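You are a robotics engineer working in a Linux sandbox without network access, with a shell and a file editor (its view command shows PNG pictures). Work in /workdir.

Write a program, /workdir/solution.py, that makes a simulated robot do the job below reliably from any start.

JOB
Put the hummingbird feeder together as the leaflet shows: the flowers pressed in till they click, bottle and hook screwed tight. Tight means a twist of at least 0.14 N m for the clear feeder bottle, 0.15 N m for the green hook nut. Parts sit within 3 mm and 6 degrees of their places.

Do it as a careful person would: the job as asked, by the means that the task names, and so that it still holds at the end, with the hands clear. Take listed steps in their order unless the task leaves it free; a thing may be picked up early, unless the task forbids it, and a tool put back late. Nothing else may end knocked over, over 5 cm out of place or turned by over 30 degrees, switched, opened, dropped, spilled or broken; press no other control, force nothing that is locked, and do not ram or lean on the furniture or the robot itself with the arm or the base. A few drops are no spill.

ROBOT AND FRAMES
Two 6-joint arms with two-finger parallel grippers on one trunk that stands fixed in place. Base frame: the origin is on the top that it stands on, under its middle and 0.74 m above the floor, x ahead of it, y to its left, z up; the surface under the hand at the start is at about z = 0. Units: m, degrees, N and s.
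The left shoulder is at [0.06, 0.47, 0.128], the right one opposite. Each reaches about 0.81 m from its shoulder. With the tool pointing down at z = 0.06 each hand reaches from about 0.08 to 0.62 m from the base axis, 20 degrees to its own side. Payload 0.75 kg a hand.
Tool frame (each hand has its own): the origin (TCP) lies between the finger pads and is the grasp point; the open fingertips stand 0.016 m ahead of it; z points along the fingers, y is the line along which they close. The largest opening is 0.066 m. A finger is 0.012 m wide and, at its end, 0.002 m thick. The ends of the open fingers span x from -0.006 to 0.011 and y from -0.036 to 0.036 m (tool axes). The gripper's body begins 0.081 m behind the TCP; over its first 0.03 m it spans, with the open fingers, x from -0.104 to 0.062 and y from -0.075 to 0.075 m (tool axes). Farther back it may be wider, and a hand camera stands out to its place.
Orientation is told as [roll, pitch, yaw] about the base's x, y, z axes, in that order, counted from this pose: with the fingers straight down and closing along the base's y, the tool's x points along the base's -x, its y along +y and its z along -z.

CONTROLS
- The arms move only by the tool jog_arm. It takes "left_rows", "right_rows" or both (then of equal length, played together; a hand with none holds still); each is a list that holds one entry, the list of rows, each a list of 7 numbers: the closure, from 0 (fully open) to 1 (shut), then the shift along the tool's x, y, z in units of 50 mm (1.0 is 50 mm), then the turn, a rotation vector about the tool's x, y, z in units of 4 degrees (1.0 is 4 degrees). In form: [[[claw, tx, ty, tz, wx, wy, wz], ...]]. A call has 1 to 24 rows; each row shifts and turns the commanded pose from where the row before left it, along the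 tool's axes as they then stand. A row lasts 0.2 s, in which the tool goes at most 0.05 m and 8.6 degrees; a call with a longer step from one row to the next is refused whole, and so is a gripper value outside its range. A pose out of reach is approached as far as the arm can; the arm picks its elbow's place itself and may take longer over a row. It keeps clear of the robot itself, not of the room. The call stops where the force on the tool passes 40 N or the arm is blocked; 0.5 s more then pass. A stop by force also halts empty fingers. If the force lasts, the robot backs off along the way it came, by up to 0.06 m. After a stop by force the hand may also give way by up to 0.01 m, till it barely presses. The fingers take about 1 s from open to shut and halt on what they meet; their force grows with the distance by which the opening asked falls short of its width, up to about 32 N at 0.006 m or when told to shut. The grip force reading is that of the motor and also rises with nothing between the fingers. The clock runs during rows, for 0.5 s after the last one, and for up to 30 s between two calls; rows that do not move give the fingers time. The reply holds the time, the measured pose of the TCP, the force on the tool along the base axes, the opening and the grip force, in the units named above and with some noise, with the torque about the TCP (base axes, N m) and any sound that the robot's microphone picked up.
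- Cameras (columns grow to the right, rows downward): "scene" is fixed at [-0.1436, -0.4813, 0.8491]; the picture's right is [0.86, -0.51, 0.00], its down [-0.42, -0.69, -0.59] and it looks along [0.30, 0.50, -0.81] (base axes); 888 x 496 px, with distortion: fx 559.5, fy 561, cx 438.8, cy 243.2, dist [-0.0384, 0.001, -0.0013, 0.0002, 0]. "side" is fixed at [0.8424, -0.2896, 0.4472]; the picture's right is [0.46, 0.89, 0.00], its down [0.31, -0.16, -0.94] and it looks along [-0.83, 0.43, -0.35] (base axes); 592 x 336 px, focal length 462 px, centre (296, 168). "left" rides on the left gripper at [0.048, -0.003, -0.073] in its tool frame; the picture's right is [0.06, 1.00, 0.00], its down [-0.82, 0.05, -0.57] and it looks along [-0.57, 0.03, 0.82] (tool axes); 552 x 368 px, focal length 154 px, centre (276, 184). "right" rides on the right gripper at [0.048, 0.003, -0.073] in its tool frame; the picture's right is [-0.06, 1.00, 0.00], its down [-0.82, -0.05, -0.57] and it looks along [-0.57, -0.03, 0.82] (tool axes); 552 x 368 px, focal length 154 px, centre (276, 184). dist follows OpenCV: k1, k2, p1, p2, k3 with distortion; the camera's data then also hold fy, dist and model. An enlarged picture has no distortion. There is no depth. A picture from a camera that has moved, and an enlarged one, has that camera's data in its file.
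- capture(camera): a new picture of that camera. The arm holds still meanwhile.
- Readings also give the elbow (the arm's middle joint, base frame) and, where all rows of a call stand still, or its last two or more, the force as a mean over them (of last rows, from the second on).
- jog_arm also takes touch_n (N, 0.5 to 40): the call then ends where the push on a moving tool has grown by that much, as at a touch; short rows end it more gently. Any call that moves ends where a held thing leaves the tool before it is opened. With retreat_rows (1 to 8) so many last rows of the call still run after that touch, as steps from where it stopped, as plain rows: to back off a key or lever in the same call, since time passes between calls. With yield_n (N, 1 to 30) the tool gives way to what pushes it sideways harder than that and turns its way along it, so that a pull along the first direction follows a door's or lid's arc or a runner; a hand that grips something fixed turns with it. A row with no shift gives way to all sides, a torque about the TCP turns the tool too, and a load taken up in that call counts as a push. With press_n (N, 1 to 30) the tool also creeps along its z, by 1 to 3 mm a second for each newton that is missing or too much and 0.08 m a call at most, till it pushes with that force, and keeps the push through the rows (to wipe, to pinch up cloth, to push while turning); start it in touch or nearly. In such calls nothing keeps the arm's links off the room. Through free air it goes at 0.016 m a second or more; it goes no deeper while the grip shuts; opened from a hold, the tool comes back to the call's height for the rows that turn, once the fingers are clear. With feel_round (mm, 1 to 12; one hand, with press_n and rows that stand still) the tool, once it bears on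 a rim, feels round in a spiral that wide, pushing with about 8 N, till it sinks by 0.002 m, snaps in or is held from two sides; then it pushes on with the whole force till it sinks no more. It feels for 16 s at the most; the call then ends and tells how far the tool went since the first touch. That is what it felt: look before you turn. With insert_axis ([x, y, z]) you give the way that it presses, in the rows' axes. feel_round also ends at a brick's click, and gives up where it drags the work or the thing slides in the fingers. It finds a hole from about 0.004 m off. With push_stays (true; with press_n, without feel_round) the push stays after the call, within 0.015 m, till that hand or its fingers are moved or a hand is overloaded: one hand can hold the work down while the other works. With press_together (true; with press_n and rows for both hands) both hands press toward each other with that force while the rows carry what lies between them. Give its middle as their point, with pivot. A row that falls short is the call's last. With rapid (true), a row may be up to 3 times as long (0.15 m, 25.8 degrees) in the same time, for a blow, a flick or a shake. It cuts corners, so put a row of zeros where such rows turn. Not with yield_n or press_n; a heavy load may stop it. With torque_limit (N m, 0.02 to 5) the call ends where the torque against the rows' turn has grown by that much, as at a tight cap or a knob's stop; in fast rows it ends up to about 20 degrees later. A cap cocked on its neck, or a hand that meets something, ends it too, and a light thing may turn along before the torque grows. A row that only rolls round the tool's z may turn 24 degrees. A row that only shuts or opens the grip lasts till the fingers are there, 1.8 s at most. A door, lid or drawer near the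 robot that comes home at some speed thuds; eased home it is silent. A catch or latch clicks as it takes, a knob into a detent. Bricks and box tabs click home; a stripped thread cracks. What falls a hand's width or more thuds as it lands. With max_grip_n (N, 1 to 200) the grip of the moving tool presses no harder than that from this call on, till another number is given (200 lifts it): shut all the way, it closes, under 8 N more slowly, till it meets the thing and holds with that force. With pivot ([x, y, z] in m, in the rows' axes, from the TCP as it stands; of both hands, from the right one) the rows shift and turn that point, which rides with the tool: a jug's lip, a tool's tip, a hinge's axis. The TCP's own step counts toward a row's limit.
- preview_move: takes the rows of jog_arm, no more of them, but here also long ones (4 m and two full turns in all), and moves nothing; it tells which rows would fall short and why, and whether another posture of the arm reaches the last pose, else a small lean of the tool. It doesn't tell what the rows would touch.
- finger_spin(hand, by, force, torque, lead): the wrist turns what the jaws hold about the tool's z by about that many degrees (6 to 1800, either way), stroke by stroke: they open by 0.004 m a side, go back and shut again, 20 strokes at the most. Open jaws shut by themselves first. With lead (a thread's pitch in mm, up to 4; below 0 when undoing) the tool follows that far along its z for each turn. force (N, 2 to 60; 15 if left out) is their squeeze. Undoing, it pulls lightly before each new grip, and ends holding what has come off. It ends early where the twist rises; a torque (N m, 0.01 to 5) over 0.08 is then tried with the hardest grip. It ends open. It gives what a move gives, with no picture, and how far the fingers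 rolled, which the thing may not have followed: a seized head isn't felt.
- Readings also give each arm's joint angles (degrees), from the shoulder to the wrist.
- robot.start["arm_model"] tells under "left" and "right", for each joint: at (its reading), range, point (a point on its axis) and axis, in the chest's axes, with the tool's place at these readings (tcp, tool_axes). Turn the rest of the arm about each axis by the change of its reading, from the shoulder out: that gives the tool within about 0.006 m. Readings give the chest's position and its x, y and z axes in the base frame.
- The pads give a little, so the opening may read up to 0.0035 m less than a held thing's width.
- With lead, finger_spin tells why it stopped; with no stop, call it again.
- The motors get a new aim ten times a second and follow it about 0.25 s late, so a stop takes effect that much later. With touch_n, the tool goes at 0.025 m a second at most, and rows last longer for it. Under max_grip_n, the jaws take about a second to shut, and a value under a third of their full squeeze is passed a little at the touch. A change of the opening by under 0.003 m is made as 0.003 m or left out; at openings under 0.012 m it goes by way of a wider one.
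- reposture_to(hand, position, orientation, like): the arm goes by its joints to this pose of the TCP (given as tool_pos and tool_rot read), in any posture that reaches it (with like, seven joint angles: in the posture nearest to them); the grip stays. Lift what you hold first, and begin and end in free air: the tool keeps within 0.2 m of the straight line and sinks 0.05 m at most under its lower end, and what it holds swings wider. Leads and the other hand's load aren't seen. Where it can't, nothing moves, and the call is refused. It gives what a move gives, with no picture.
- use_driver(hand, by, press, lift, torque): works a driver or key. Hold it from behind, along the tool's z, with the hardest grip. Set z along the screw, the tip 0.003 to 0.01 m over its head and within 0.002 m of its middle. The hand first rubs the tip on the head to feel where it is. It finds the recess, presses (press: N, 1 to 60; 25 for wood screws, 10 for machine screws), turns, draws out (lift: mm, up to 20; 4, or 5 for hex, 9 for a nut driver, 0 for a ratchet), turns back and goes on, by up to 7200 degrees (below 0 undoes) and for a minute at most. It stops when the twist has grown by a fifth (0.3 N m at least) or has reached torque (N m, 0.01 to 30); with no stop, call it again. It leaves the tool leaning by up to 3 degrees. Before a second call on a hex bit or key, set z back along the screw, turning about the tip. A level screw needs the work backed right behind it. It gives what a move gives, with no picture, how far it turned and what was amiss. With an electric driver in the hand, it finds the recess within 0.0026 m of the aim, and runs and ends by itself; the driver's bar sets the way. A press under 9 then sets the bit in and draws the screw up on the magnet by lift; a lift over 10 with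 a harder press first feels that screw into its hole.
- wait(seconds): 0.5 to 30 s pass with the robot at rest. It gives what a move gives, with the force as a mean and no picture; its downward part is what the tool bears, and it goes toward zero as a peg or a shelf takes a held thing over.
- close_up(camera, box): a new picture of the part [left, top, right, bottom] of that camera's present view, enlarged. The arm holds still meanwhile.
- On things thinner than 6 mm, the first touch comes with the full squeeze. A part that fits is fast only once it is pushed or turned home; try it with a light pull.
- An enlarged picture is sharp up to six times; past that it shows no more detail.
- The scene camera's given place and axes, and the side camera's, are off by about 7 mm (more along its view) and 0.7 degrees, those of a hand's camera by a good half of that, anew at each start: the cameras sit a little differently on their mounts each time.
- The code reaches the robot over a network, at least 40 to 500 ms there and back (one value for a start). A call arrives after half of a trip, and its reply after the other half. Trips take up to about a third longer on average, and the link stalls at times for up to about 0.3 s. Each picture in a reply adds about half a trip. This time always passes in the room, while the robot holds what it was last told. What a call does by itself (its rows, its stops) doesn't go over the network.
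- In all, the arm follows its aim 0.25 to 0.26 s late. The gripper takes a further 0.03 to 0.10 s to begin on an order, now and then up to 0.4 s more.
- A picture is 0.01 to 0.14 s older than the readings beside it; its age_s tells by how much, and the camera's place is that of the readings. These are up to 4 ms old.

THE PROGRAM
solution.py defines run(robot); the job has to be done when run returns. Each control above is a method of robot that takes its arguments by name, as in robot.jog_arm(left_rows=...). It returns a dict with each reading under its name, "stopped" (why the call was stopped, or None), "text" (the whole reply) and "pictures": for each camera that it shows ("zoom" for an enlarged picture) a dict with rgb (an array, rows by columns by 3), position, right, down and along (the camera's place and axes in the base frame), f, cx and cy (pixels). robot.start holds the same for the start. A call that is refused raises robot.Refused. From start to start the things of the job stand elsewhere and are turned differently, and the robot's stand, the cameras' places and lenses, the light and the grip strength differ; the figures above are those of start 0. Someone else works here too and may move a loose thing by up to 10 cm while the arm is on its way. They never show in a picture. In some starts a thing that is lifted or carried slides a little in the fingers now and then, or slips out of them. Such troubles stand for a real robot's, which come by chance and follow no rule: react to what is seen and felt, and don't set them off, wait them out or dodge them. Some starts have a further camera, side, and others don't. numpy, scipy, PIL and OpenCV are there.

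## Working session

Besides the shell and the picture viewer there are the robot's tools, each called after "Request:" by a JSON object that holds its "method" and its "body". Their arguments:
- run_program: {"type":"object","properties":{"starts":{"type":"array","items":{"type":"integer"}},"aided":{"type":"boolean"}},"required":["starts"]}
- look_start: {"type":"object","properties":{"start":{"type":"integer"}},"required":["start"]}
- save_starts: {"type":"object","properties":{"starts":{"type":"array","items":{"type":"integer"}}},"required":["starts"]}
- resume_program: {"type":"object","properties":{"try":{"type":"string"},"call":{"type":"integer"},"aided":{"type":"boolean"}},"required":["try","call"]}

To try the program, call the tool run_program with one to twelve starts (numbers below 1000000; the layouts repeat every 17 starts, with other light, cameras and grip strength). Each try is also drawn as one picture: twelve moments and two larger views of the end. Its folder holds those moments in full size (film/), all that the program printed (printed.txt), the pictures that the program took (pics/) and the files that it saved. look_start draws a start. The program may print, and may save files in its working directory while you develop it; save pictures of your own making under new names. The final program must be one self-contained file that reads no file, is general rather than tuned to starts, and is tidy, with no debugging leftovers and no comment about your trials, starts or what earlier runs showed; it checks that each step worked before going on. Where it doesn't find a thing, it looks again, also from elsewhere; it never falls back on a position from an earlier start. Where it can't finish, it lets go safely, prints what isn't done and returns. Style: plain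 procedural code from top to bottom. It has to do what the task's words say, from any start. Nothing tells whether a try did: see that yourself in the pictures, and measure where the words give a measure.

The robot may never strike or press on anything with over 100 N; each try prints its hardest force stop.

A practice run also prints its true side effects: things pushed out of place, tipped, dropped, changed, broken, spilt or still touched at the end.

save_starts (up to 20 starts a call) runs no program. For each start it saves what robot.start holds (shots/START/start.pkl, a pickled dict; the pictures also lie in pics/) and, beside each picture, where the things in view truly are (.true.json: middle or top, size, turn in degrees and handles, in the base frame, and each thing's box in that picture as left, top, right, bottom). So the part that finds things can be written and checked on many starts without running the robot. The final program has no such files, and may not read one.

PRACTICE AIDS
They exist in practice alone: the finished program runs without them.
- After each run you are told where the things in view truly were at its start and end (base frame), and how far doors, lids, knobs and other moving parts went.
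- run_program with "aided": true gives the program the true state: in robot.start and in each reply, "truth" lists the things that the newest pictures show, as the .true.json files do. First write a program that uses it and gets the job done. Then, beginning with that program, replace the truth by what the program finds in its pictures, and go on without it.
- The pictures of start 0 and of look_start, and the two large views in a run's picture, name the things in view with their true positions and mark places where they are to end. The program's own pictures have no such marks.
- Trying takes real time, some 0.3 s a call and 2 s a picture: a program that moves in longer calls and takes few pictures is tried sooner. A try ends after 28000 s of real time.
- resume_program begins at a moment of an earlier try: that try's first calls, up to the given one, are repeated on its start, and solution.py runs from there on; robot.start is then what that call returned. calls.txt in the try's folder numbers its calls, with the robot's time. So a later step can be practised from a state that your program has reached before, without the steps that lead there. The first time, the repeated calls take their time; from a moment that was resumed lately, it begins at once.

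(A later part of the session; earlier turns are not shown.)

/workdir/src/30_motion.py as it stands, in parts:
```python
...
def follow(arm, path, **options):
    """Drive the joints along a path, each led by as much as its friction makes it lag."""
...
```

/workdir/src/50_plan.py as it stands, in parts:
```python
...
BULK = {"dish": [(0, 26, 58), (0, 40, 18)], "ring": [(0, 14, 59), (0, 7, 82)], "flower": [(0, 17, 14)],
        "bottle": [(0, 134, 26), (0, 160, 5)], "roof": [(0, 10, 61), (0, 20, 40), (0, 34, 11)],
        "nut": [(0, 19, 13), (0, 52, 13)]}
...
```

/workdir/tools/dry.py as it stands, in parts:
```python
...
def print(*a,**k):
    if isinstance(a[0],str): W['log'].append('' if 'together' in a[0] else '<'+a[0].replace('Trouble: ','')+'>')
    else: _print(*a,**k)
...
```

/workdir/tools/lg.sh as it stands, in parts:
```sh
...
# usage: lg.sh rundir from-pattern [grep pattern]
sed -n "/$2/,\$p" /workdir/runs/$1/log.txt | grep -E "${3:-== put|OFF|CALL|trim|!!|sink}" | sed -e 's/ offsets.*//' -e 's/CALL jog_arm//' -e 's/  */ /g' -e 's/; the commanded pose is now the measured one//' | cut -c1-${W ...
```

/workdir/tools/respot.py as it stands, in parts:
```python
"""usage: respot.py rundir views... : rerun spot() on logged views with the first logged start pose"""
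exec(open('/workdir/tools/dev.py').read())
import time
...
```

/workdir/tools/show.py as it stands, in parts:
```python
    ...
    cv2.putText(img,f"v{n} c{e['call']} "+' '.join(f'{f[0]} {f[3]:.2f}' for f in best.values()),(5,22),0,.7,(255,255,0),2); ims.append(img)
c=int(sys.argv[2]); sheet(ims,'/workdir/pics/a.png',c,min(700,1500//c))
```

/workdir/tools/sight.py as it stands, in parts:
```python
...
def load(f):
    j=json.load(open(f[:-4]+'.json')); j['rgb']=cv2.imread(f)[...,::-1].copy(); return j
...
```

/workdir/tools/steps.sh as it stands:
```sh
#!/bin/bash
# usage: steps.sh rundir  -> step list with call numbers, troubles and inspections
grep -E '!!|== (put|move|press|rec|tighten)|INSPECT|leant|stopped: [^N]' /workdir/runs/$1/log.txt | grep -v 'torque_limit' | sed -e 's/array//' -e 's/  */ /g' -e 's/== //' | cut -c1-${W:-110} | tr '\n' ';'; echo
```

Request:
{"method": "run_program", "body": {"starts": [13,16,9,10,11,12,17,18,19,20,21,22], "aided": true}}

```text
start 13: the program ran to its end; ended at 729 s after 509 calls; force stops 0; side effects: none; picture: runs/021_start13/film.png
truly, at the start (base frame, m): red feeder dish middle [0.166, 0.007, 0.02], turned -78.0 degrees; green perch ring middle [0.039, 0.28, 0.006], turned -73.0 degrees; red feeder roof middle [0.22, 0.24, 0.017], turned -90.0 degrees; yellow feeder flower middle [0.045, -0.174, 0.019], turned -111.0 degrees; yellow feeder flower middle [0.023, -0.229, 0.019], turned -111.0 degrees; yellow feeder flower middle [0.101, -0.195, 0.019], turned -111.0 degrees; yellow feeder flower middle [0.079, -0.251, 0.019], turned -111.0 degrees; clear feeder bottle middle [0.026, -0.305, 0.086], turned -111.0 degrees; green hook nut middle [0.213, -0.095, 0.026], turned -86.0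 degrees; leaflet middle [0.396, 0.167, 0.133], turned -91.0 degrees; drying board middle [0.05, -0.244, 0.009], turned -111.0 degrees
truly, at the end (base frame, m): red feeder dish middle [0.164, 0.0, 0.02], turned -87.0 degrees; green perch ring middle [0.164, 0.001, 0.012], turned -88.0 degrees; red feeder roof middle [0.165, 0.0, 0.159], turned -132.0 degrees; yellow feeder flower middle [0.135, 0.026, 0.036], turned -161.0 degrees; yellow feeder flower middle [0.19, 0.029, 0.036], turned 105.0 degrees; yellow feeder flower middle [0.193, -0.027, 0.036], turned -126.0 degrees; yellow feeder flower middle [0.138, -0.03, 0.036], turned -81.0 degrees; clear feeder bottle middle [0.164, 0.0, 0.108], turned -137.0 degrees; green hook nut middle [0.164, 0.0, 0.202], turned 73.0 degrees; leaflet middle [0.396, 0.167, 0.133], turned -91.0 degrees; drying board middle [0.05, -0.245, 0.009], turned -113.0 degrees
The feeder is put together.
calls 509 views 140 clock 729.0

start 16: the program ran to its end; ended at 970 s after 653 calls; force stops 0; side effects: none; picture: runs/021_start16/film.png
truly, at the start (base frame, m): red feeder dish middle [0.175, 0.052, 0.02], turned -72.0 degrees; green perch ring middle [0.041, 0.277, 0.006], turned -65.0 degrees; red feeder roof middle [0.239, 0.239, 0.017], turned -103.0 degrees; yellow feeder flower middle [0.021, -0.122, 0.019], turned -87.0 degrees; yellow feeder flower middle [0.024, -0.182, 0.019], turned -87.0 degrees; yellow feeder flower middle [0.081, -0.119, 0.019], turned -87.0 degrees; yellow feeder flower middle [0.084, -0.179, 0.019], turned -87.0 degrees; clear feeder bottle middle [0.057, -0.25, 0.086], turned -87.0 degrees; green hook nut middle [0.201, -0.174, 0.026], turned -122.0 degrees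; leaflet middle [0.435, 0.145, 0.133], turned -92.0 degrees; drying board middle [0.054, -0.185, 0.009], turned -87.0 degrees
truly, at the end (base frame, m): red feeder dish middle [0.19, 0.004, 0.02], turned -90.0 degrees; green perch ring middle [0.19, 0.005, 0.012], turned -90.0 degrees; red feeder roof middle [0.189, 0.004, 0.159], turned -123.0 degrees; yellow feeder flower middle [0.217, 0.031, 0.036], turned -131.0 degrees; yellow feeder flower middle [0.161, 0.032, 0.036], turned -163.0 degrees; yellow feeder flower middle [0.217, -0.024, 0.036], turned -86.0 degrees; yellow feeder flower middle [0.162, -0.024, 0.036], turned -103.0 degrees; clear feeder bottle middle [0.19, 0.004, 0.108], turned -133.0 degrees; green hook nut middle [0.189, 0.004, 0.202], turned 37.0 degrees; leaflet middle [0.435, 0.145, 0.133], turned -92.0 degrees; drying board middle [0.054, -0.185, 0.009], turned -88.0 degrees
Trouble: the roof is no longer where it stood.
The feeder is put together.
calls 653 views 149 clock 969.9

start 9: the program ran to its end; ended at 738 s after 521 calls; force stops 0; side effects: none; picture: runs/021_start9/film.png
truly, at the start (base frame, m): red feeder dish middle [0.142, 0.041, 0.02], turned -97.0 degrees; green perch ring middle [0.027, 0.248, 0.006], turned -72.0 degrees; red feeder roof middle [0.241, 0.213, 0.017], turned -104.0 degrees; yellow feeder flower middle [0.02, -0.097, 0.019], turned -94.0 degrees; yellow feeder flower middle [0.015, -0.157, 0.019], turned -94.0 degrees; yellow feeder flower middle [0.08, -0.101, 0.019], turned -94.0 degrees; yellow feeder flower middle [0.075, -0.161, 0.019], turned -94.0 degrees; clear feeder bottle middle [0.04, -0.228, 0.086], turned -94.0 degrees; green hook nut middle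 [0.22, -0.141, 0.026], turned -67.0 degrees; leaflet middle [0.492, 0.186, 0.133], turned -92.0 degrees; drying board middle [0.045, -0.163, 0.009], turned -94.0 degrees
truly, at the end (base frame, m): red feeder dish middle [0.187, -0.05, 0.02], turned -103.0 degrees; green perch ring middle [0.186, -0.049, 0.012], turned 73.0 degrees; red feeder roof middle [0.186, -0.049, 0.159], turned -120.0 degrees; yellow feeder flower middle [0.154, -0.071, 0.036], turned -71.0 degrees; yellow feeder flower middle [0.166, -0.017, 0.036], turned -85.0 degrees; yellow feeder flower middle [0.207, -0.084, 0.036], turned -115.0 degrees; yellow feeder flower middle [0.22, -0.03, 0.036], turned -117.0 degrees; clear feeder bottle middle [0.187, -0.05, 0.108], turned -122.0 degrees; green hook nut middle [0.186, -0.05, 0.202], turned 34.0 degrees; leaflet middle [0.492, 0.186, 0.133], turned -92.0 degrees; drying board middle [0.043, -0.165, 0.009], turned -93.0 degrees
Trouble: the dish is no longer where it stood.
The feeder is put together.
calls 521 views 134 clock 737.7

start 10: the program ran to its end; ended at 946 s after 586 calls; force stops 0; side effects: none; picture: runs/021_start10/film.png
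truly, at the start (base frame, m): red feeder dish middle [0.154, 0.029, 0.02], turned -83.0 degrees; green perch ring middle [0.035, 0.25, 0.006], turned -74.0 degrees; red feeder roof middle [0.222, 0.225, 0.017], turned -91.0 degrees; yellow feeder flower middle [0.054, -0.115, 0.019], turned -94.0 degrees; yellow feeder flower middle [0.05, -0.175, 0.019], turned -94.0 degrees; yellow feeder flower middle [0.114, -0.12, 0.019], turned -94.0 degrees; yellow feeder flower middle [0.11, -0.179, 0.019], turned -94.0 degrees; clear feeder bottle middle [0.075, -0.246, 0.086], turned -94.0 degrees; green hook nut middle [0.182, -0.076, 0.026], turned -88.0 degrees; leaflet middle [0.451, 0.199, 0.133], turned -79.0 degrees; drying board middle [0.08, -0.182, 0.009], turned -94.0 degrees
truly, at the end (base frame, m): red feeder dish middle [0.148, 0.018, 0.02], turned -80.0 degrees; green perch ring middle [0.148, 0.018, 0.012], turned -81.0 degrees; red feeder roof middle [0.147, 0.018, 0.159], turned -124.0 degrees; yellow feeder flower middle [0.115, 0.039, 0.036], turned -107.0 degrees; yellow feeder flower middle [0.169, 0.05, 0.036], turned 136.0 degrees; yellow feeder flower middle [0.179, -0.005, 0.036], turned -107.0 degrees; yellow feeder flower middle [0.125, -0.015, 0.036], turned -108.0 degrees; clear feeder bottle middle [0.148, 0.018, 0.108], turned -114.0 degrees; green hook nut middle [0.148, 0.018, 0.202], turned 75.0 degrees; leaflet middle [0.451, 0.199, 0.133], turned -79.0 degrees; drying board middle [0.081, -0.181, 0.009], turned -94.0 degrees
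The feeder is put together.
calls 586 views 150 clock 945.9

start 11: the program ran to its end; ended at 709 s after 490 calls; force stops 0; side effects: none; picture: runs/021_start11/film.png
truly, at the start (base frame, m): red feeder dish middle [0.182, 0.001, 0.02], turned -102.0 degrees; green perch ring middle [0.032, 0.196, 0.006], turned -66.0 degrees; red feeder roof middle [0.22, 0.19, 0.017], turned -90.0 degrees; yellow feeder flower middle [0.036, -0.123, 0.019], turned -85.0 degrees; yellow feeder flower middle [0.041, -0.183, 0.019], turned -85.0 degrees; yellow feeder flower middle [0.096, -0.118, 0.019], turned -85.0 degrees; yellow feeder flower middle [0.101, -0.178, 0.019], turned -85.0 degrees; clear feeder bottle middle [0.077, -0.249, 0.086], turned -85.0 degrees; green hook nut middle [0.275, -0.144, 0.026], turned -120.0 degrees; leaflet middle [0.431, 0.064, 0.133], turned -83.0 degrees; drying board middle [0.071, -0.184, 0.009], turned -85.0 degrees
truly, at the end (base frame, m): red feeder dish middle [0.169, 0.003, 0.02], turned -122.0 degrees; green perch ring middle [0.17, 0.003, 0.012], turned -33.0 degrees; red feeder roof middle [0.169, 0.003, 0.159], turned -127.0 degrees; yellow feeder flower middle [0.16, 0.041, 0.036], turned -150.0 degrees; yellow feeder flower middle [0.207, 0.011, 0.036], turned -120.0 degrees; yellow feeder flower middle [0.177, -0.035, 0.036], turned -150.0 degrees; yellow feeder flower middle [0.131, -0.007, 0.036], turned -90.0 degrees; clear feeder bottle middle [0.169, 0.003, 0.108], turned -114.0 degrees; green hook nut middle [0.169, 0.003, 0.202], turned -130.0 degrees; drying board middle [0.072, -0.193, 0.009], turned -86.0 degrees; leaflet middle [0.431, 0.064, 0.133], turned -83.0 degrees
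The feeder is put together.
calls 490 views 121 clock 709.1

start 12: the program ran to its end; ended at 836 s after 567 calls; force stops 0; side effects: none; picture: runs/021_start12/film.png
truly, at the start (base frame, m): red feeder dish middle [0.137, 0.058, 0.02], turned -62.0 degrees; green perch ring middle [0.035, 0.28, 0.006], turned -63.0 degrees; red feeder roof middle [0.231, 0.254, 0.017], turned -87.0 degrees; yellow feeder flower middle [0.043, -0.099, 0.019], turned -118.0 degrees; yellow feeder flower middle [0.015, -0.152, 0.019], turned -118.0 degrees; yellow feeder flower middle [0.096, -0.127, 0.019], turned -118.0 degrees; yellow feeder flower middle [0.068, -0.18, 0.019], turned -118.0 degrees; clear feeder bottle middle [0.01, -0.227, 0.086], turned -118.0 degrees; green hook nut middle [0.27, -0.091, 0.026], turned -118.0 degrees; leaflet middle [0.412, 0.262, 0.133], turned -91.0 degrees; drying board middle [0.04, -0.17, 0.009], turned -118.0 degrees
truly, at the end (base frame, m): red feeder dish middle [0.137, 0.015, 0.02], turned -91.0 degrees; green perch ring middle [0.137, 0.016, 0.012], turned 89.0 degrees; red feeder roof middle [0.137, 0.016, 0.159], turned -109.0 degrees; yellow feeder flower middle [0.164, 0.042, 0.036], turned -129.0 degrees; yellow feeder flower middle [0.109, 0.043, 0.036], turned -161.0 degrees; yellow feeder flower middle [0.163, -0.013, 0.036], turned -160.0 degrees; yellow feeder flower middle [0.108, -0.012, 0.036], turned -115.0 degrees; clear feeder bottle middle [0.137, 0.015, 0.108], turned -145.0 degrees; green hook nut middle [0.137, 0.016, 0.202], turned -99.0 degrees; leaflet middle [0.412, 0.262, 0.133], turned -91.0 degrees; drying board middle [0.04, -0.172, 0.009], turned -119.0 degrees
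Trouble: the left arm was stopped on its way.
The feeder is put together.
calls 567 views 145 clock 835.8

start 17: the program ran to its end; ended at 811 s after 550 calls; force stops 0; side effects: none; picture: runs/021_start17/film.png
truly, at the start (base frame, m): red feeder dish middle [0.17, 0.014, 0.02], turned -99.0 degrees; green perch ring middle [0.043, 0.22, 0.006], turned -77.0 degrees; red feeder roof middle [0.229, 0.209, 0.017], turned -92.0 degrees; yellow feeder flower middle [0.016, -0.122, 0.019], turned -85.0 degrees; yellow feeder flower middle [0.021, -0.182, 0.019], turned -85.0 degrees; yellow feeder flower middle [0.075, -0.117, 0.019], turned -85.0 degrees; yellow feeder flower middle [0.08, -0.177, 0.019], turned -85.0 degrees; clear feeder bottle middle [0.057, -0.248, 0.086], turned -85.0 degrees; green hook nut middle [0.15, -0.093, 0.026], turned -113.0 degrees; leaflet middle [0.449, 0.256, 0.133], turned -80.0 degrees; drying board middle [0.051, -0.183, 0.009], turned -85.0 degrees
truly, at the end (base frame, m): red feeder dish middle [0.169, 0.009, 0.02], turned -99.0 degrees; green perch ring middle [0.168, 0.009, 0.012], turned -98.0 degrees; red feeder roof middle [0.168, 0.009, 0.159], turned -82.0 degrees; yellow feeder flower middle [0.191, -0.023, 0.036], turned -126.0 degrees; yellow feeder flower middle [0.137, -0.015, 0.036], turned -97.0 degrees; yellow feeder flower middle [0.2, 0.031, 0.036], turned -97.0 degrees; yellow feeder flower middle [0.145, 0.04, 0.036], turned -171.0 degrees; clear feeder bottle middle [0.169, 0.009, 0.108], turned -86.0 degrees; green hook nut middle [0.168, 0.009, 0.202], turned 31.0 degrees; leaflet middle [0.449, 0.256, 0.133], turned -80.0 degrees; drying board middle [0.049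, -0.184, 0.009], turned -85.0 degrees
The feeder is put together.
calls 550 views 140 clock 810.5

start 18: the program ran to its end; ended at 912 s after 496 calls; force stops 0; side effects: none; picture: runs/021_start18/film.png
truly, at the start (base frame, m): red feeder dish middle [0.168, -0.068, 0.02], turned -108.0 degrees; green perch ring middle [0.031, 0.204, 0.006], turned -67.0 degrees; red feeder roof middle [0.225, 0.152, 0.017], turned -92.0 degrees; yellow feeder flower middle [0.076, -0.194, 0.019], turned -93.0 degrees; yellow feeder flower middle [0.072, -0.254, 0.019], turned -93.0 degrees; yellow feeder flower middle [0.135, -0.197, 0.019], turned -93.0 degrees; yellow feeder flower middle [0.132, -0.257, 0.019], turned -93.0 degrees; clear feeder bottle middle [0.098, -0.324, 0.086], turned -93.0 degrees; green hook nut middle [0.271, -0.21, 0.026], turned -69.0 degrees; leaflet middle [0.413, 0.161, 0.133], turned -86.0 degrees; drying board middle [0.102, -0.259, 0.009], turned -93.0 degrees
truly, at the end (base frame, m): red feeder dish middle [0.159, -0.075, 0.02], turned -113.0 degrees; green perch ring middle [0.159, -0.074, 0.012], turned -24.0 degrees; red feeder roof middle [0.158, -0.075, 0.159], turned -85.0 degrees; yellow feeder flower middle [0.194, -0.061, 0.036], turned -123.0 degrees; yellow feeder flower middle [0.144, -0.04, 0.036], turned -96.0 degrees; yellow feeder flower middle [0.173, -0.112, 0.036], turned -110.0 degrees; yellow feeder flower middle [0.122, -0.09, 0.036], turned -127.0 degrees; clear feeder bottle middle [0.159, -0.075, 0.108], turned -97.0 degrees; green hook nut middle [0.158, -0.075, 0.202], turned 0.0 degrees; leaflet middle [0.413, 0.161, 0.133], turned -86.0 degrees; drying board middle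 [0.101, -0.26, 0.009], turned -94.0 degrees
The feeder is put together.
calls 496 views 125 clock 912.2

start 19: the program ran to its end; ended at 916 s after 520 calls; force stops 0; side effects: none; picture: runs/021_start19/film.png
truly, at the start (base frame, m): red feeder dish middle [0.147, 0.049, 0.02], turned -66.0 degrees; green perch ring middle [0.046, 0.259, 0.006], turned -74.0 degrees; red feeder roof middle [0.239, 0.283, 0.017], turned -106.0 degrees; yellow feeder flower middle [0.005, -0.187, 0.019], turned -89.0 degrees; yellow feeder flower middle [0.005, -0.247, 0.019], turned -89.0 degrees; yellow feeder flower middle [0.065, -0.186, 0.019], turned -89.0 degrees; yellow feeder flower middle [0.065, -0.246, 0.019], turned -89.0 degrees; clear feeder bottle middle [0.036, -0.316, 0.086], turned -89.0 degrees; green hook nut middle [0.133, -0.066, 0.026], turned -118.0 degrees; leaflet middle [0.455, 0.188, 0.133], turned -85.0 degrees; drying board middle [0.035, -0.251, 0.009], turned -89.0 degrees
truly, at the end (base frame, m): red feeder dish middle [0.136, -0.001, 0.02], turned -80.0 degrees; green perch ring middle [0.136, -0.001, 0.012], turned -169.0 degrees; red feeder roof middle [0.136, -0.001, 0.159], turned -143.0 degrees; yellow feeder flower middle [0.103, 0.02, 0.036], turned -122.0 degrees; yellow feeder flower middle [0.157, 0.031, 0.036], turned -150.0 degrees; yellow feeder flower middle [0.114, -0.034, 0.036], turned -107.0 degrees; yellow feeder flower middle [0.168, -0.024, 0.036], turned -106.0 degrees; clear feeder bottle middle [0.136, -0.001, 0.108], turned -125.0 degrees; green hook nut middle [0.136, -0.001, 0.202], turned 45.0 degrees; leaflet middle [0.455, 0.188, 0.133], turned -85.0 degrees; drying board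 middle [0.034, -0.253, 0.009], turned -89.0 degrees
Trouble: the ring is no longer where it stood.
The feeder is put together.
calls 520 views 139 clock 916.3

start 20: the program ran to its end; ended at 878 s after 601 calls; force stops 0; side effects: none; picture: runs/021_start20/film.png
truly, at the start (base frame, m): red feeder dish middle [0.161, 0.043, 0.02], turned -57.0 degrees; green perch ring middle [0.073, 0.274, 0.006], turned -90.0 degrees; red feeder roof middle [0.266, 0.251, 0.017], turned -89.0 degrees; yellow feeder flower middle [0.008, -0.168, 0.019], turned -84.0 degrees; yellow feeder flower middle [0.014, -0.228, 0.019], turned -84.0 degrees; yellow feeder flower middle [0.068, -0.162, 0.019], turned -84.0 degrees; yellow feeder flower middle [0.074, -0.222, 0.019], turned -84.0 degrees; clear feeder bottle middle [0.051, -0.293, 0.086], turned -84.0 degrees; green hook nut middle [0.196, -0.111, 0.026], turned -83.0 degrees; leaflet middle [0.471, 0.346, 0.133], turned -86.0 degrees; drying board middle [0.045, -0.229, 0.009], turned -84.0 degrees
truly, at the end (base frame, m): red feeder dish middle [0.145, 0.027, 0.02], turned -63.0 degrees; green perch ring middle [0.146, 0.027, 0.012], turned -64.0 degrees; red feeder roof middle [0.146, 0.027, 0.159], turned -129.0 degrees; yellow feeder flower middle [0.108, 0.038, 0.036], turned -120.0 degrees; yellow feeder flower middle [0.157, 0.063, 0.036], turned -134.0 degrees; yellow feeder flower middle [0.133, -0.011, 0.036], turned -90.0 degrees; yellow feeder flower middle [0.182, 0.013, 0.036], turned -90.0 degrees; clear feeder bottle middle [0.145, 0.027, 0.108], turned -136.0 degrees; green hook nut middle [0.145, 0.026, 0.202], turned 72.0 degrees; leaflet middle [0.471,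 0.346, 0.133], turned -86.0 degrees; drying board middle [0.043, -0.227, 0.009], turned -84.0 degrees
The feeder is put together.
calls 601 views 146 clock 878.4

start 21: the program ran to its end; ended at 1435 s after 763 calls; force stops 0; side effects: none; picture: runs/021_start21/film.png
truly, at the start (base frame, m): red feeder dish middle [0.154, 0.058, 0.02], turned -67.0 degrees; green perch ring middle [0.066, 0.266, 0.006], turned -82.0 degrees; red feeder roof middle [0.25, 0.218, 0.017], turned -97.0 degrees; yellow feeder flower middle [0.017, -0.204, 0.019], turned -65.0 degrees; yellow feeder flower middle [0.042, -0.258, 0.019], turned -65.0 degrees; yellow feeder flower middle [0.071, -0.178, 0.019], turned -65.0 degrees; yellow feeder flower middle [0.097, -0.232, 0.019], turned -65.0 degrees; clear feeder bottle middle [0.099, -0.307, 0.086], turned -65.0 degrees; green hook nut middle [0.074, -0.107, 0.026], turned -108.0 degrees; leaflet middle [0.48, 0.266, 0.133], turned -84.0 degrees; drying board middle [0.071, -0.249, 0.009], turned -65.0 degrees
truly, at the end (base frame, m): red feeder dish middle [0.154, -0.113, 0.02], turned 51.0 degrees; green perch ring middle [0.155, -0.113, 0.012], turned 141.0 degrees; red feeder roof middle [0.155, -0.114, 0.159], turned 105.0 degrees; yellow feeder flower middle [0.193, -0.11, 0.036], turned -96.0 degrees; yellow feeder flower middle [0.159, -0.153, 0.036], turned -96.0 degrees; yellow feeder flower middle [0.15, -0.075, 0.036], turned -81.0 degrees; yellow feeder flower middle [0.115, -0.119, 0.036], turned -111.0 degrees; clear feeder bottle middle [0.154, -0.113, 0.108], turned -49.0 degrees; green hook nut middle [-0.039, -0.074, 0.009], turned -118.0 degrees; leaflet middle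 [0.48, 0.266, 0.133], turned -84.0 degrees; drying board middle [0.071, -0.251, 0.009], turned -63.0 degrees
Trouble: the nut was not found.
Trouble: there is no room to grip the nut.
Trouble: the dish was not found.
Trouble: the nut was not found.
Trouble: there is no room to grip the nut.
Trouble: the nut was not found.
Not fitted: nut.
calls 763 views 219 clock 1434.9

start 22: the program ran to its end; ended at 774 s after 542 calls; force stops 0; side effects: none; picture: runs/021_start22/film.png
truly, at the start (base frame, m): red feeder dish middle [0.154, 0.009, 0.02], turned -93.0 degrees; green perch ring middle [0.023, 0.268, 0.006], turned -70.0 degrees; red feeder roof middle [0.224, 0.245, 0.017], turned -94.0 degrees; yellow feeder flower middle [0.074, -0.207, 0.019], turned -87.0 degrees; yellow feeder flower middle [0.077, -0.267, 0.019], turned -87.0 degrees; yellow feeder flower middle [0.134, -0.204, 0.019], turned -87.0 degrees; yellow feeder flower middle [0.137, -0.264, 0.019], turned -87.0 degrees; clear feeder bottle middle [0.111, -0.334, 0.086], turned -87.0 degrees; green hook nut middle [0.287, -0.027, 0.026], turned -115.0 degrees; leaflet middle [0.44, 0.179, 0.133], turned -95.0 degrees; drying board middle [0.107, -0.27, 0.009], turned -87.0 degrees
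truly, at the end (base frame, m): red feeder dish middle [0.147, 0.004, 0.02], turned -98.0 degrees; green perch ring middle [0.147, 0.004, 0.012], turned -98.0 degrees; red feeder roof middle [0.147, 0.004, 0.159], turned -125.0 degrees; yellow feeder flower middle [0.17, -0.028, 0.036], turned -109.0 degrees; yellow feeder flower middle [0.178, 0.027, 0.036], turned -96.0 degrees; yellow feeder flower middle [0.116, -0.021, 0.036], turned -80.0 degrees; yellow feeder flower middle [0.123, 0.034, 0.036], turned -140.0 degrees; clear feeder bottle middle [0.147, 0.004, 0.108], turned -88.0 degrees; green hook nut middle [0.147, 0.004, 0.202], turned 177.0 degrees; leaflet middle [0.44, 0.179, 0.133], turned -95.0 degrees; drying board middle [0.106, -0.268, 0.009], turned -87.0 degrees
The feeder is put together.
calls 542 views 135 clock 774.3
```

```bash
cd /workdir; grep SLIDE runs/021_*/log.txt | sed -e 's/runs.021_//' -e 's/.log.txt//' -e 's/  */ /g' | cut -c1-130; for s in 21 12; do echo "--- $s"; W=200 tools/steps.sh 021_start$s | tr ';' '\n' | grep -v 'INSPECT fl' | tr '\n' ';'; done; echo; grep 'TRUTH green hook\|TRUTH red feeder dish' runs/021_start21/log.txt | sed 's/  */ /g' | cut -c1-90
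```

```text
start11:[268 332s] SLIDE bottle True [3.8 0.4 0.4] [ 0.4 2.7 -0.1] w 50.1 check_both
start11:[295 399s] SLIDE bottle True [2.8 0.6 0.6] [-0.6 1.2 0.1] w 49.5 check_both
start12:[89 123s] SLIDE ring True [-2.2 2.1 0.7] [-0.4 0.2 1.1] w 4.8 check_held
start12:[92 132s] SLIDE ring True [ 0.3 -1. 10.4] [ 7.6 0.2 -0.1] w 4.8 check_both
start13:[66 88s] SLIDE ring True [ 0.9 -0.2 6.7] [-3.4 0.2 0.9] w 4.9 check_both
start13:[90 113s] SLIDE ring True [-0.8 0.1 -3.7] [ 1.5 -2.5 -0.7] w 4.9 check_both
start16:[384 495s] SLIDE bottle True [ 2.6 -1. -0.2] [0. 1.7 0.1] w 50.5 check_both
start18:[40 70s] SLIDE ring True [-1.9 -4.9 -1.1] [ 0.4 0.2 -1.4] w 5.0 check_held
start20:[401 514s] SLIDE bottle True [ 1.4 -2.2 2.3] [ 0.9 1.6 -0.1] w 50.2 check_both
start20:[408 538s] SLIDE bottle True [ 1.8 1.5 -1.1] [-0.9 1. 0.2] w 50.0 check_both
start20:[418 570s] SLIDE bottle True [ 1.8 2. -0.7] [-1.1 0.6 0.2] w 50.4 check_both
start21:[183 314s] SLIDE ring True [-0.3 0.4 4.8] [-3.4 0.3 -0.3] w 5.3 check_both
start22:[69 90s] SLIDE ring True [-2. -2.2 -0.4] [ 0.8 1. -1.6] w 4.8 check_held
start9:[115 159s] SLIDE ring True [-0.4 0. -6.7] [ 4.8 4.8 -0.4] w 5.2 check_both
--- 21
[21 38s] move_feeder ;[21 38s] move_nut ;[47 74s] put_aside right;[47 74s] put_down right;[89 139s] put_down left;[96 156s] move_nut ;[123 203s] put_aside right;[123 203s] put_down right;[156 255s] put_ring ;[203 341s] INSPECT ring (([-0. , -0.6, -0.6]), 0.2);[203 341s] put_flower ;[252 414s] put_flower ;[289 465s] put_flower ;[345 549s] put_flower ;[379 598s] put_bottle ;[454 746s] tighten right;[468 770s] INSPECT bottle (([-0.1, -0.2, -0.1]), 0.1);[468 770s] put_roof ;[468 770s] move_nut ;[504 865s] !! TROUBLE in find the nut was not found;[504 865s] !! TROUBLE in find_to_take the nut was not found;[504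 865s] !! TROUBLE in move_nut the nut was not found;[504 865s] !! TROUBLE in put_roof the nut was not found;[504 865s] recover ;[510 875s] put_roof ;[562 965s] put_nut ;[580 1001s] !! TROUBLE in take there is no room to grip the nut;[580 1001s] !! TROUBLE in put_nut there is no room to grip the nut;[580 1001s] recover ;[615 1090s] !! TROUBLE in find the dish was not found;[615 1090s] !! TROUBLE in recover the dish was not found;[615 1090s] recover ;[628 1118s] put_nut ;[671 1234s] !! TROUBLE in find the nut was not found;[671 1234s] !! TROUBLE in find_to_take the nut was not found;[671 1234s] !! TROUBLE in put_nut the nut was not found;[671 1234s] recover ;[683 1257s] put_nut ;[702 1297s] !! TROUBLE in take there is no room to grip the nut;[702 1297s] !! TROUBLE in put_nut there is no room to grip the nut;[702 1297s] recover ;[717 1331s] put_nut ;[758 1423s] !! TROUBLE in find the nut was not found;[758 1423s] !! TROUBLE in find_to_take the nut was not found;[758 1423s] !! TROUBLE in put_nut the nut was not found;;--- 12
[20 32s] move_feeder ;[37 60s] CALL jog_arm {} stopped: stopped in row 7 (left hand): the held thing left the tool; the commanded pose is now the measured one F [0.0, 0.6, -2.3] M [-0.05, -0.04, 0.0] w 0.0 | stopped in row;[37 60s] !! TROUBLE in take the left arm was stopped on its way;[37 60s] !! TROUBLE in move_feeder the left arm was stopped on its way;[37 60s] recover ;[43 68s] put_ring ;[46 72s] move_feeder ;[64 92s] put_down left;[138 186s] INSPECT ring (([ 0.1, -0.3, -0.8]), 0.2);[138 186s] put_flower ;[179 242s] put_flower ;[243 320s] put_flower ;[281 364s] put_flower ;[318 407s] put_bottle ;[388 533s] tighten right;[399 551s] INSPECT bottle (([0.3, 0.2, 0. ]), 0.2);[399 551s] put_roof ;[449 626s] put_nut ;[552 809s] tighten right;[564 828s] INSPECT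 nut (([ 0. , -0.1, -0.3]), 0.3);;
[1 1s] TRUTH red feeder dish [154. 58. 20.] yaw -67.0 tilt 0
[1 1s] TRUTH green hook nut [ 74. -107. 26.] yaw -108.0 tilt 0
[46 74s] TRUTH green hook nut [ 73. -107. 50.] yaw -108.0 tilt 0
[48 77s] TRUTH green hook nut [ 47. -115. 83.] yaw -140.0 tilt 0
[69 107s] TRUTH green hook nut [ 48. -116. 94.] yaw -140.0 tilt 2
[70 109s] TRUTH green hook nut [ 25. -99. 26.] yaw -121.0 tilt 0
[88 139s] TRUTH red feeder dish [154. 62. 40.] yaw -67.0 tilt 0
[90 145s] TRUTH red feeder dish [ 161. -109. 31.] yaw 56.0 tilt 1
[92 148s] TRUTH red feeder dish [ 160. -109. 20.] yaw 52.0 tilt 0
[122 203s] TRUTH green hook nut [ 24. -99. 48.] yaw -121.0 tilt 0
[124 209s] TRUTH green hook nut [ 0. -122. 115.] yaw 125.0 tilt 3
[154 252s] TRUTH green hook nut [ -1. -123. 124.] yaw 125.0 tilt 4
[155 253s] TRUTH green hook nut [-21. -62. 33.] yaw -93.0 tilt 165
[160 274s] TRUTH green hook nut [-21. -60. 25.] yaw -94.0 tilt 176
[428 678s] TRUTH red feeder dish [ 155. -114. 20.] yaw 51.0 tilt 0
[485 804s] TRUTH green hook nut [-39. -74. 9.] yaw -118.0 tilt 106
```

View /workdir/runs/021_start21/film.png

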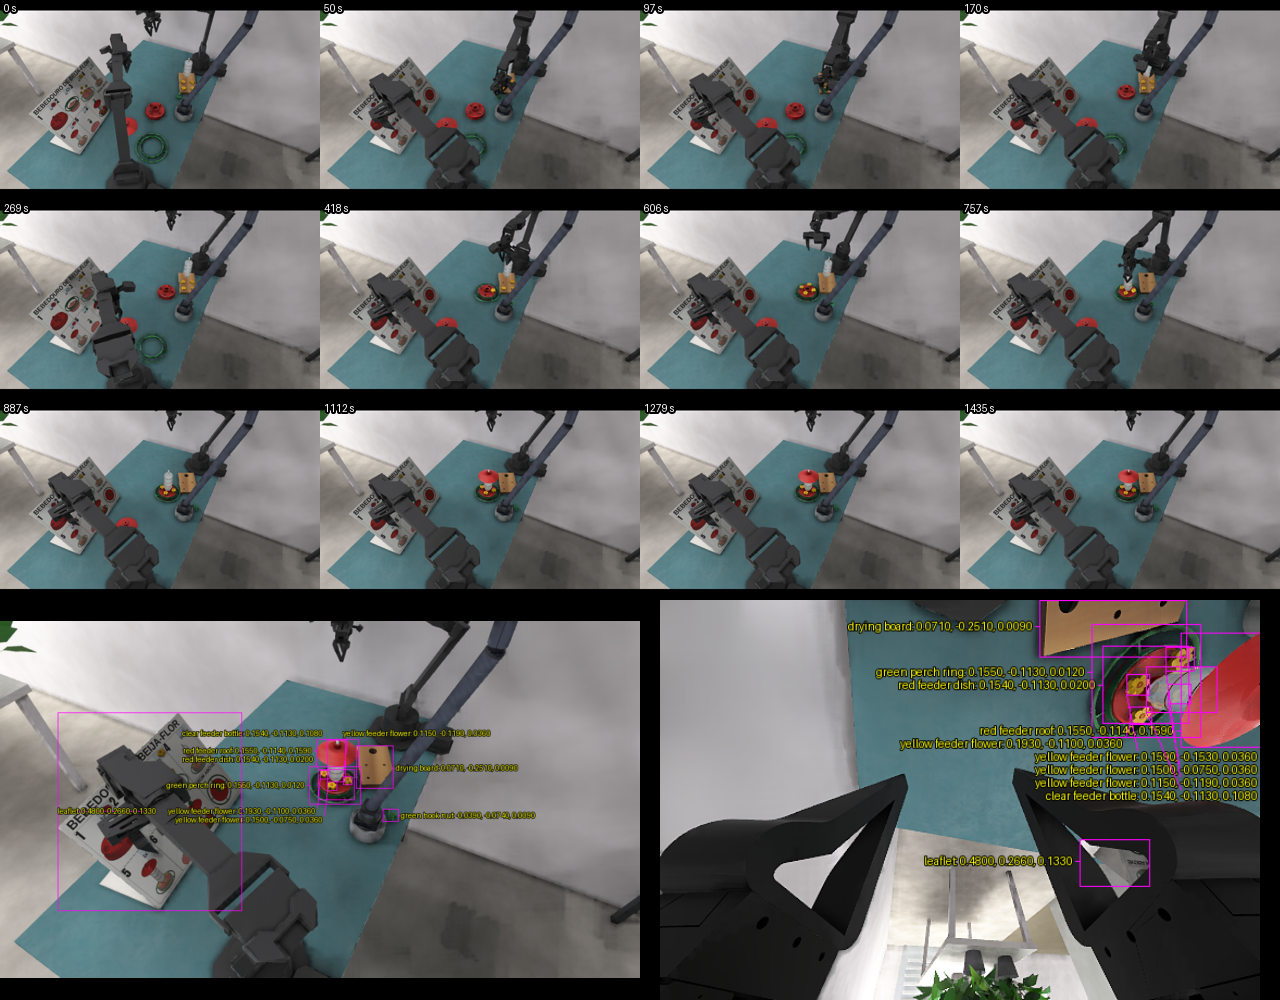

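```bash
cd /workdir && sed -n '1,/^\[52 /p' runs/021_start21/log.txt | grep -v 'TRUTH [ycld]' | sed -e 's/ offsets.*//' -e 's/  */ /g' -e 's/| tau.*//' | cut -c1-140 | tail -42; python3 - <<'E'
import pickle,numpy as np,glob,cv2
np.set_printoptions(precision=0,suppress=True,linewidth=200)
for f in pickle.load(open('/workdir/runs/021_start21/follow.pkl','rb')):
    if 45<f['call']<50 or 122<f['call']<126: print(f['call'],f['by'],f['hand'],np.degrees(f['q']),np.degrees(f['asked']),np.degrees(f['went']))
c=pickle.load(open('/workdir/runs/021_start21/ck_156.pkl','rb')); print(np.array(c['span'])*1e3,{k:v[:3,3]*1e3 for k,v in c['at'].items()})
E
```

```text
[1 1s] TRUTH red feeder dish [154. 58. 20.] yaw -67.0 tilt 0
[1 1s] TRUTH green perch ring [ 66. 266. 6.] yaw -82.0 tilt 0
[1 1s] TRUTH red feeder roof [250. 218. 17.] yaw -97.0 tilt 0
[1 1s] TRUTH green hook nut [ 74. -107. 26.] yaw -108.0 tilt 0
[4 4s] mount right True [ 3.6 0.2 -3.1]
[9 13s] mount left True [-3.9 -0.1 2.6]
[11 13s] == find bottle
[11 13s] == look_from_above right bottle
[15 29s] v4 fit bottle 0.82 moved [ 4.1 -2. -2.9] [-0.7 -3.4 -0.5] at [ 119.1 -308. 3.1] tilt 3.5
[15 29s] v4 fit bottle 0.82 moved [ 4.1 -2. -2.9] [-0.7 -3.4 -0.5] at [ 119.1 -308. 3.1] tilt 3.5
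[15 29s] == find nut right
[15 29s] == look_from_above right nut
[18 32s] v6 fit nut 0.69 moved [0.7 1.1 0.7] [-0.2 -0.2 2.7] at [ 68.7 -102.9 0.7] tilt 0.3
[18 32s] v6 fit nut 0.77 moved [0.8 1.1 0.9] [-0.2 -0.2 -2. ] at [ 68.8 -102.9 0.9] tilt 0.3
[18 32s] == find dish right
[18 32s] == look_from_above right dish
[21 38s] v8 fit dish 0.64 moved [-1.3 2.6 -1.5] [ 0.3 -0.8 2.1] at [146.7 64.6 -1.5] tilt 0.9
[21 38s] v8 fit dish 0.88 moved [-1.3 2.6 -1.5] [ 0.3 -0.8 1.4] at [146.7 64.6 -1.5] tilt 0.9
[21 38s] == move_feeder 
[21 38s] == move_nut 
[21 38s] == find_to_take nut
[21 38s] == find nut
[21 38s] == look_from_above right nut
[24 42s] v10 fit nut 0.66 moved [-0.8 -1.6 0.5] [0. 0.1 9.8] at [ 64.9 -104.5 0.5] tilt 0.1
[24 42s] v10 fit nut 0.80 moved [-0.8 -1.6 0.8] [ 0. 0.1 -1.7] at [ 64.9 -104.5 0.8] tilt 0.1
[24 42s] == take right nut
[27 48s] v11 fit nut 0.92 moved [-0.5 -0.4 -0.3] [-0.1 0.2 0.2] at [ 64.3 -105.3 0. ] tilt 0.3
[28 50s] trim True 0 [-1. -1.1 1.9] -> [-1. -1.1 1.9]
[29 50s] v12 fit nut 0.90 moved [-0.2 0.1 -0.2] [-0.1 0.1 -0.1] at [ 64.1 -105.2 -0.2] tilt 0.4
[30 52s] trim True 0 [ 0.4 -0. -0.9] -> [ 0.4 -0. -0.9]
[31 52s] v13 fit nut 0.93 moved [-0.1 0. 0.2] [ 0. 0. -0.] at [ 64. -105.1 0.1] tilt 0.4
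[37 61s] trim False 5 [0.1 0.6 1.2] -> [-0.1 -0.3 -1.5]
[38 61s] v14 fit nut 0.91 moved [0.1 0. 0.2] [-0. 0.1 0. ] at [ 64.1 -105.1 0.3] tilt 0.5
[43 69s] trim False 5 [ 0.5 -0.5 -1.5] -> [-0.8 1.6 2.1]
[46 74s] TRUTH green hook nut [ 73. -107. 50.] yaw -108.0 tilt 0
[47 74s] v15 fit nut 0.88 moved [ 0. -1.5 -0.7] [-0.4 0.4 -0.1] at [ 63. -105.3 23.9] tilt 0.2
[47 74s] == put_aside right
[47 74s] == put_down right
[48 77s] TRUTH green hook nut [ 47. -115. 83.] yaw -140.0 tilt 0
[50 78s] v16 fit nut 0.89 moved [-0. -0. 0.1] [0.1 0.1 0. ] at [ 38.3 -113.4 56.8] tilt 0.6
[51 80s] sink:sink went 0.5 -0.7 -0.0 tilt 0.1 F -0 2 -1 Mz -0.06 | play 0.12 1.68 0.20 -0.14 -0.15 0.10 
[52 81s] sink:sink went 0.0 -0.2 -0.0 tilt 0.0 F 0 2 -1 Mz 0.00 | play 0.12 1.65 0.15 -0.14 -0.14 0.09 
46 move right [ 90.  14. 114.  -3.  51. -74.] [-0. -3. -1. -0.  4.  0.] [ 0. -3. -1. -0.  4.  0.]
49 travel right [ 90.  11. 113.  -3.  54. -74.] [ 18.  -2.   6.  -0.  -4. 151.] [ 4. -5. -1. -0.  5. 35.]
[-50. 318.] {'ring': array([ 59., 273.,   0.]), 'roof': array([237., 231.,   0.]), 'flower': array([  87., -203.,   10.]), 'bottle': array([  98., -304.,    6.]), 'dish': array([ 155., -105.,    1.]), 'nut': array([ -10., -121.,   98.])}
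```

```bash
cd /workdir && sed -n '/^\[20 32s\] == move_feeder/,/^\[43 /p' runs/021_start12/log.txt | sed -e 's/ offsets.*//' -e 's/  */ /g' -e 's/| tau.*//' | cut -c1-140 | head -24
```

```text
[20 32s] == move_feeder 
[20 32s] == find_to_take dish
[20 32s] == find dish
[22 42s] == look_from_above left dish
[25 45s] v10 fit dish 0.58 moved [ 2.4 -1.7 -1.6] [ 0.2 0.9 -0.2] at [131.6 59.2 -1.6] tilt 0.9
[25 45s] v10 fit dish 0.81 moved [ 2.4 -1.7 -1.6] [ 0.2 0.9 -0.4] at [131.6 59.2 -1.6] tilt 0.9
[25 45s] == take left dish
[28 49s] v11 fit dish 0.86 moved [ 1.2 0.4 -0.2] [-0.1 -0. 0.1] at [138.4 58.7 -0.2] tilt 0.1
[29 51s] trim True 0 [0.4 0.1 0.8] -> [0.4 0.1 0.8]
[30 51s] v12 fit dish 0.89 moved [ 0.4 -0.1 -0.1] [-0. -0. 0.] at [138.8 59. -0.1] tilt 0.1
[31 53s] trim True 0 [0.3 0.1 0.4] -> [0.3 0.1 0.4]
[32 53s] v13 fit dish 0.85 moved [0.1 0.2 0.2] [ 0. -0. 0.] at [138.9 59.4 0.2] tilt 0.0
[33 54s] trim True 1 [-0.1 -0.2 -3.3] -> [ 0.2 0.4 -0.1]
[34 54s] v14 fit dish 0.84 moved [-0.1 -0. -0.3] [0. 0. 0.] at [138.9 59.4 -0.2] tilt 0.0
[37 60s] TRUTH red feeder dish [138. 64. 20.] yaw -61.0 tilt 0
[37 60s] CALL jog_arm {} stopped: stopped in row 7 (left hand): the held thing left the tool; the commanded pose is now the measured one F [
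[37 60s] !! TROUBLE in take the left arm was stopped on its way
[37 60s] !! TROUBLE in move_feeder the left arm was stopped on its way
[37 60s] == recover 
[37 60s] == get_clear 
[38 61s] == let_go left
[40 64s] == find dish left
[40 64s] == look_from_above left dish
[43 68s] v16 fit dish 0.30 moved [2.5 2. 5.9] [ 0.2 -0.8 -1.6] at [135.4 62.8 5.9] tilt 0.9
```

```bash
cd /workdir && cat src/00_head.py src/10_models.py src/20_vision.py src/30_motion.py src/40_eye.py src/50_plan.py > solution.py && cat >> solution.py <<'E'
import re,pickle
def run(robot):
    print([l for l in robot.start['text'].split('\n') if not re.match(r'\s*(clock|left|right|chest)[ _:]', l) and l.strip()]); print([k for k in robot.start])
    r=robot.preview_move(right_rows=[[[1,0,0,0,0,0,0]]]); print({k:v for k,v in r.items() if k!='pictures'})
    r=robot.preview_move(right_rows=[[[1,0,0,-1,0,0,0],[1,0,0,0,0,0,-10],[1,0,0,0,0,0,-10]]]); print(r['text'])
E
```

```text
(no output)
```

Request:
{"method": "resume_program", "body": {"try": "021_start21", "call": 49}}

```text
start 21: the program ran to its end; ended at 78 s after 2 calls; force stops 0; side effects: feeder hook is still touched; picture: runs/022_start21/film.png
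truly, at the start (base frame, m): red feeder dish middle [0.154, 0.058, 0.02], turned -67.0 degrees; green perch ring middle [0.066, 0.266, 0.006], turned -82.0 degrees; red feeder roof middle [0.25, 0.218, 0.017], turned -97.0 degrees; yellow feeder flower middle [0.017, -0.204, 0.019], turned -65.0 degrees; yellow feeder flower middle [0.042, -0.258, 0.019], turned -65.0 degrees; yellow feeder flower middle [0.071, -0.178, 0.019], turned -65.0 degrees; yellow feeder flower middle [0.097, -0.232, 0.019], turned -65.0 degrees; clear feeder bottle middle [0.099, -0.307, 0.086], turned -65.0 degrees; green hook nut middle [0.074, -0.107, 0.026], turned -108.0 degrees; leaflet middle [0.48, 0.266, 0.133], turned -84.0 degrees; drying board middle [0.071, -0.249, 0.009], turned -65.0 degrees
truly, at the end (base frame, m): red feeder dish middle [0.154, 0.058, 0.02], turned -67.0 degrees; green perch ring middle [0.066, 0.266, 0.006], turned -82.0 degrees; red feeder roof middle [0.25, 0.218, 0.017], turned -97.0 degrees; yellow feeder flower middle [0.017, -0.204, 0.019], turned -65.0 degrees; yellow feeder flower middle [0.042, -0.258, 0.019], turned -65.0 degrees; yellow feeder flower middle [0.071, -0.178, 0.019], turned -65.0 degrees; yellow feeder flower middle [0.097, -0.232, 0.019], turned -65.0 degrees; clear feeder bottle middle [0.099, -0.307, 0.086], turned -65.0 degrees; green hook nut middle [0.047, -0.115, 0.083], turned -140.0 degrees; drying board middle [0.071, -0.249, 0.009], turned -65.0 degrees; leaflet middle [0.48, 0.266, 0.133], turned -84.0 degrees
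[]
['stopped', 'text', 'clock', 'left_tool_pos', 'left_tool_rot', 'left_ft_force', 'left_moment', 'left_width', 'left_grasp_force', 'left_joint angles', 'left_elbow', 'right_tool_pos', 'right_tool_rot', 'right_ft_force', 'right_moment', 'right_width', 'right_grasp_force', 'right_joint angles', 'right_elbow', 'right hand out of reach, approached as far as the arm can', "right joints allow a turn about the tool's z of", 'chest position', 'chest axes', 'pictures', 'arm_model']
{'stopped': None, 'text': 'every row is in reach', 'every row is in reach': ''}
every row is in reach
```

```bash
cd /workdir && cat src/00_head.py src/10_models.py src/20_vision.py src/30_motion.py src/40_eye.py src/50_plan.py > solution.py && cat >> solution.py <<'E'
import re,pickle
def run(robot):
    print([l for l in robot.start['text'].split('\n') if re.match(r'right (hand|joints)|right_tool', l)])
    for rows in ([[1,0,0,0,0,0,10]]*4,[[1,0,0,0,0,0,-10]]*4,[[1,0,1,0,0,0,0]]*3,[[1,0,-1,0,0,0,0]]*3,[[1,1,0,0,0,0,0]]*3,[[1,-1,0,0,0,0,0]]*3):
        r=robot.preview_move(right_rows=[rows]); print(rows[0],r['text'][:420])
    r=robot.jog_arm(right_rows=[[[1,0,0,0,0,0,0]]*3]); print([l for l in r['text'].split('\n') if re.match(r'right (hand|joints)|right_tool', l)])
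E
```

```text
(no output)
```

Request:
{"method": "resume_program", "body": {"try": "021_start21", "call": 49}}

```text
start 21: the program ran to its end; ended at 81 s after 7 calls; force stops 0; side effects: feeder hook is still touched; picture: runs/023_start21/film.png
truly, at the start (base frame, m): red feeder dish middle [0.154, 0.058, 0.02], turned -67.0 degrees; green perch ring middle [0.066, 0.266, 0.006], turned -82.0 degrees; red feeder roof middle [0.25, 0.218, 0.017], turned -97.0 degrees; yellow feeder flower middle [0.017, -0.204, 0.019], turned -65.0 degrees; yellow feeder flower middle [0.042, -0.258, 0.019], turned -65.0 degrees; yellow feeder flower middle [0.071, -0.178, 0.019], turned -65.0 degrees; yellow feeder flower middle [0.097, -0.232, 0.019], turned -65.0 degrees; clear feeder bottle middle [0.099, -0.307, 0.086], turned -65.0 degrees; green hook nut middle [0.074, -0.107, 0.026], turned -108.0 degrees; leaflet middle [0.48, 0.266, 0.133], turned -84.0 degrees; drying board middle [0.071, -0.249, 0.009], turned -65.0 degrees
truly, at the end (base frame, m): red feeder dish middle [0.154, 0.058, 0.02], turned -67.0 degrees; green perch ring middle [0.066, 0.266, 0.006], turned -82.0 degrees; red feeder roof middle [0.25, 0.218, 0.017], turned -97.0 degrees; yellow feeder flower middle [0.017, -0.204, 0.019], turned -65.0 degrees; yellow feeder flower middle [0.042, -0.258, 0.019], turned -65.0 degrees; yellow feeder flower middle [0.071, -0.178, 0.019], turned -65.0 degrees; yellow feeder flower middle [0.097, -0.232, 0.019], turned -65.0 degrees; clear feeder bottle middle [0.099, -0.307, 0.086], turned -65.0 degrees; green hook nut middle [0.047, -0.116, 0.083], turned -140.0 degrees; drying board middle [0.071, -0.249, 0.009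], turned -65.0 degrees; leaflet middle [0.48, 0.266, 0.133], turned -84.0 degrees
['right_tool_pos: [0.0466, -0.1057, 0.0746]', 'right_tool_rot: [-3.3, 0.6, 133.8]', "right hand out of reach, approached as far as the arm can: row 1 (row 1: the arm would meet the robot's body; short by 0.015 m and 0.0 degrees)", "right joints allow a turn about the tool's z of: [210.0, -130.0]"]
[1, 0, 0, 0, 0, 0, 10] every row is in reach
[1, 0, 0, 0, 0, 0, -10] right hand would fall short: row 4 (row 4: joint 6 at its end (1 is at the shoulder); short by 0.001 m and 23.0 degrees; another posture of the arm reaches the last pose)
[1, 0, 1, 0, 0, 0, 0] every row is in reach
[1, 0, -1, 0, 0, 0, 0] right hand would fall short: row 1, 2, 3 (row 1: the arm would meet the robot's body; short by 0.05 m and 0.0 degrees; another posture of the arm reaches the last pose)
[1, 1, 0, 0, 0, 0, 0] every row is in reach
[1, -1, 0, 0, 0, 0, 0] right hand would fall short: row 1, 2, 3 (row 1: the arm would meet the robot's body; short by 0.05 m and 0.0 degrees; no clear posture reaches the last pose from here; it does with the tool turned by [-1.0, -30.0, -2.0] degrees about the base axes)
['right_tool_pos: [0.0466, -0.106, 0.0747]', 'right_tool_rot: [-3.3, 0.6, 133.8]', "right joints allow a turn about the tool's z of: [210.0, -130.0]"]
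```

```bash
cd /workdir && cat > /tmp/b.py <<'E'
exec(open('/workdir/tools/dev.py').read())
ims=[]
for d in ['021_start21','021_start12','021_start17','021_start19','021_start10','020_start14','020_start3','021_start16']:
    f=sorted(glob.glob(f'/workdir/runs/{d}/ck_*.pkl'),key=lambda f:int(f.split('ck_')[1][:-4]))[0]; c=pickle.load(open(f,'rb'))
    im=np.uint8(c['bare'].T[::-1,::-1]*160); im=cv2.cvtColor(cv2.resize(im,None,fx=2,fy=2,interpolation=0),cv2.COLOR_GRAY2RGB)
    P=lambda p:(int((0.45-p[1])/.0025),int((0.45-p[0])/.0025))
    for k,v in c['at'].items(): cv2.circle(im,P(v[:3,3]),int(max(r[2] for r in BULK[k])/2.5),(255,0,0),1)
    cv2.circle(im,P((0,0)),19,(0,255,0),1); cv2.line(im,P((c['span'][1],-.45)),P((c['span'][1],.45)),(255,255,0),1); cv2.putText(im,d,(3,14),0,.5,(0,255,255),1); ims.append(np.pad(im,((2,2),(2,2),(0,0)),constant_values=255))
cv2.imwrite('/workdir/pics/a.png',np.vstack([np.hstack(ims[:4]),np.hstack(ims[4:])])[...,::-1])
E
python3 /tmp/b.py
```

```text
(no output)
```

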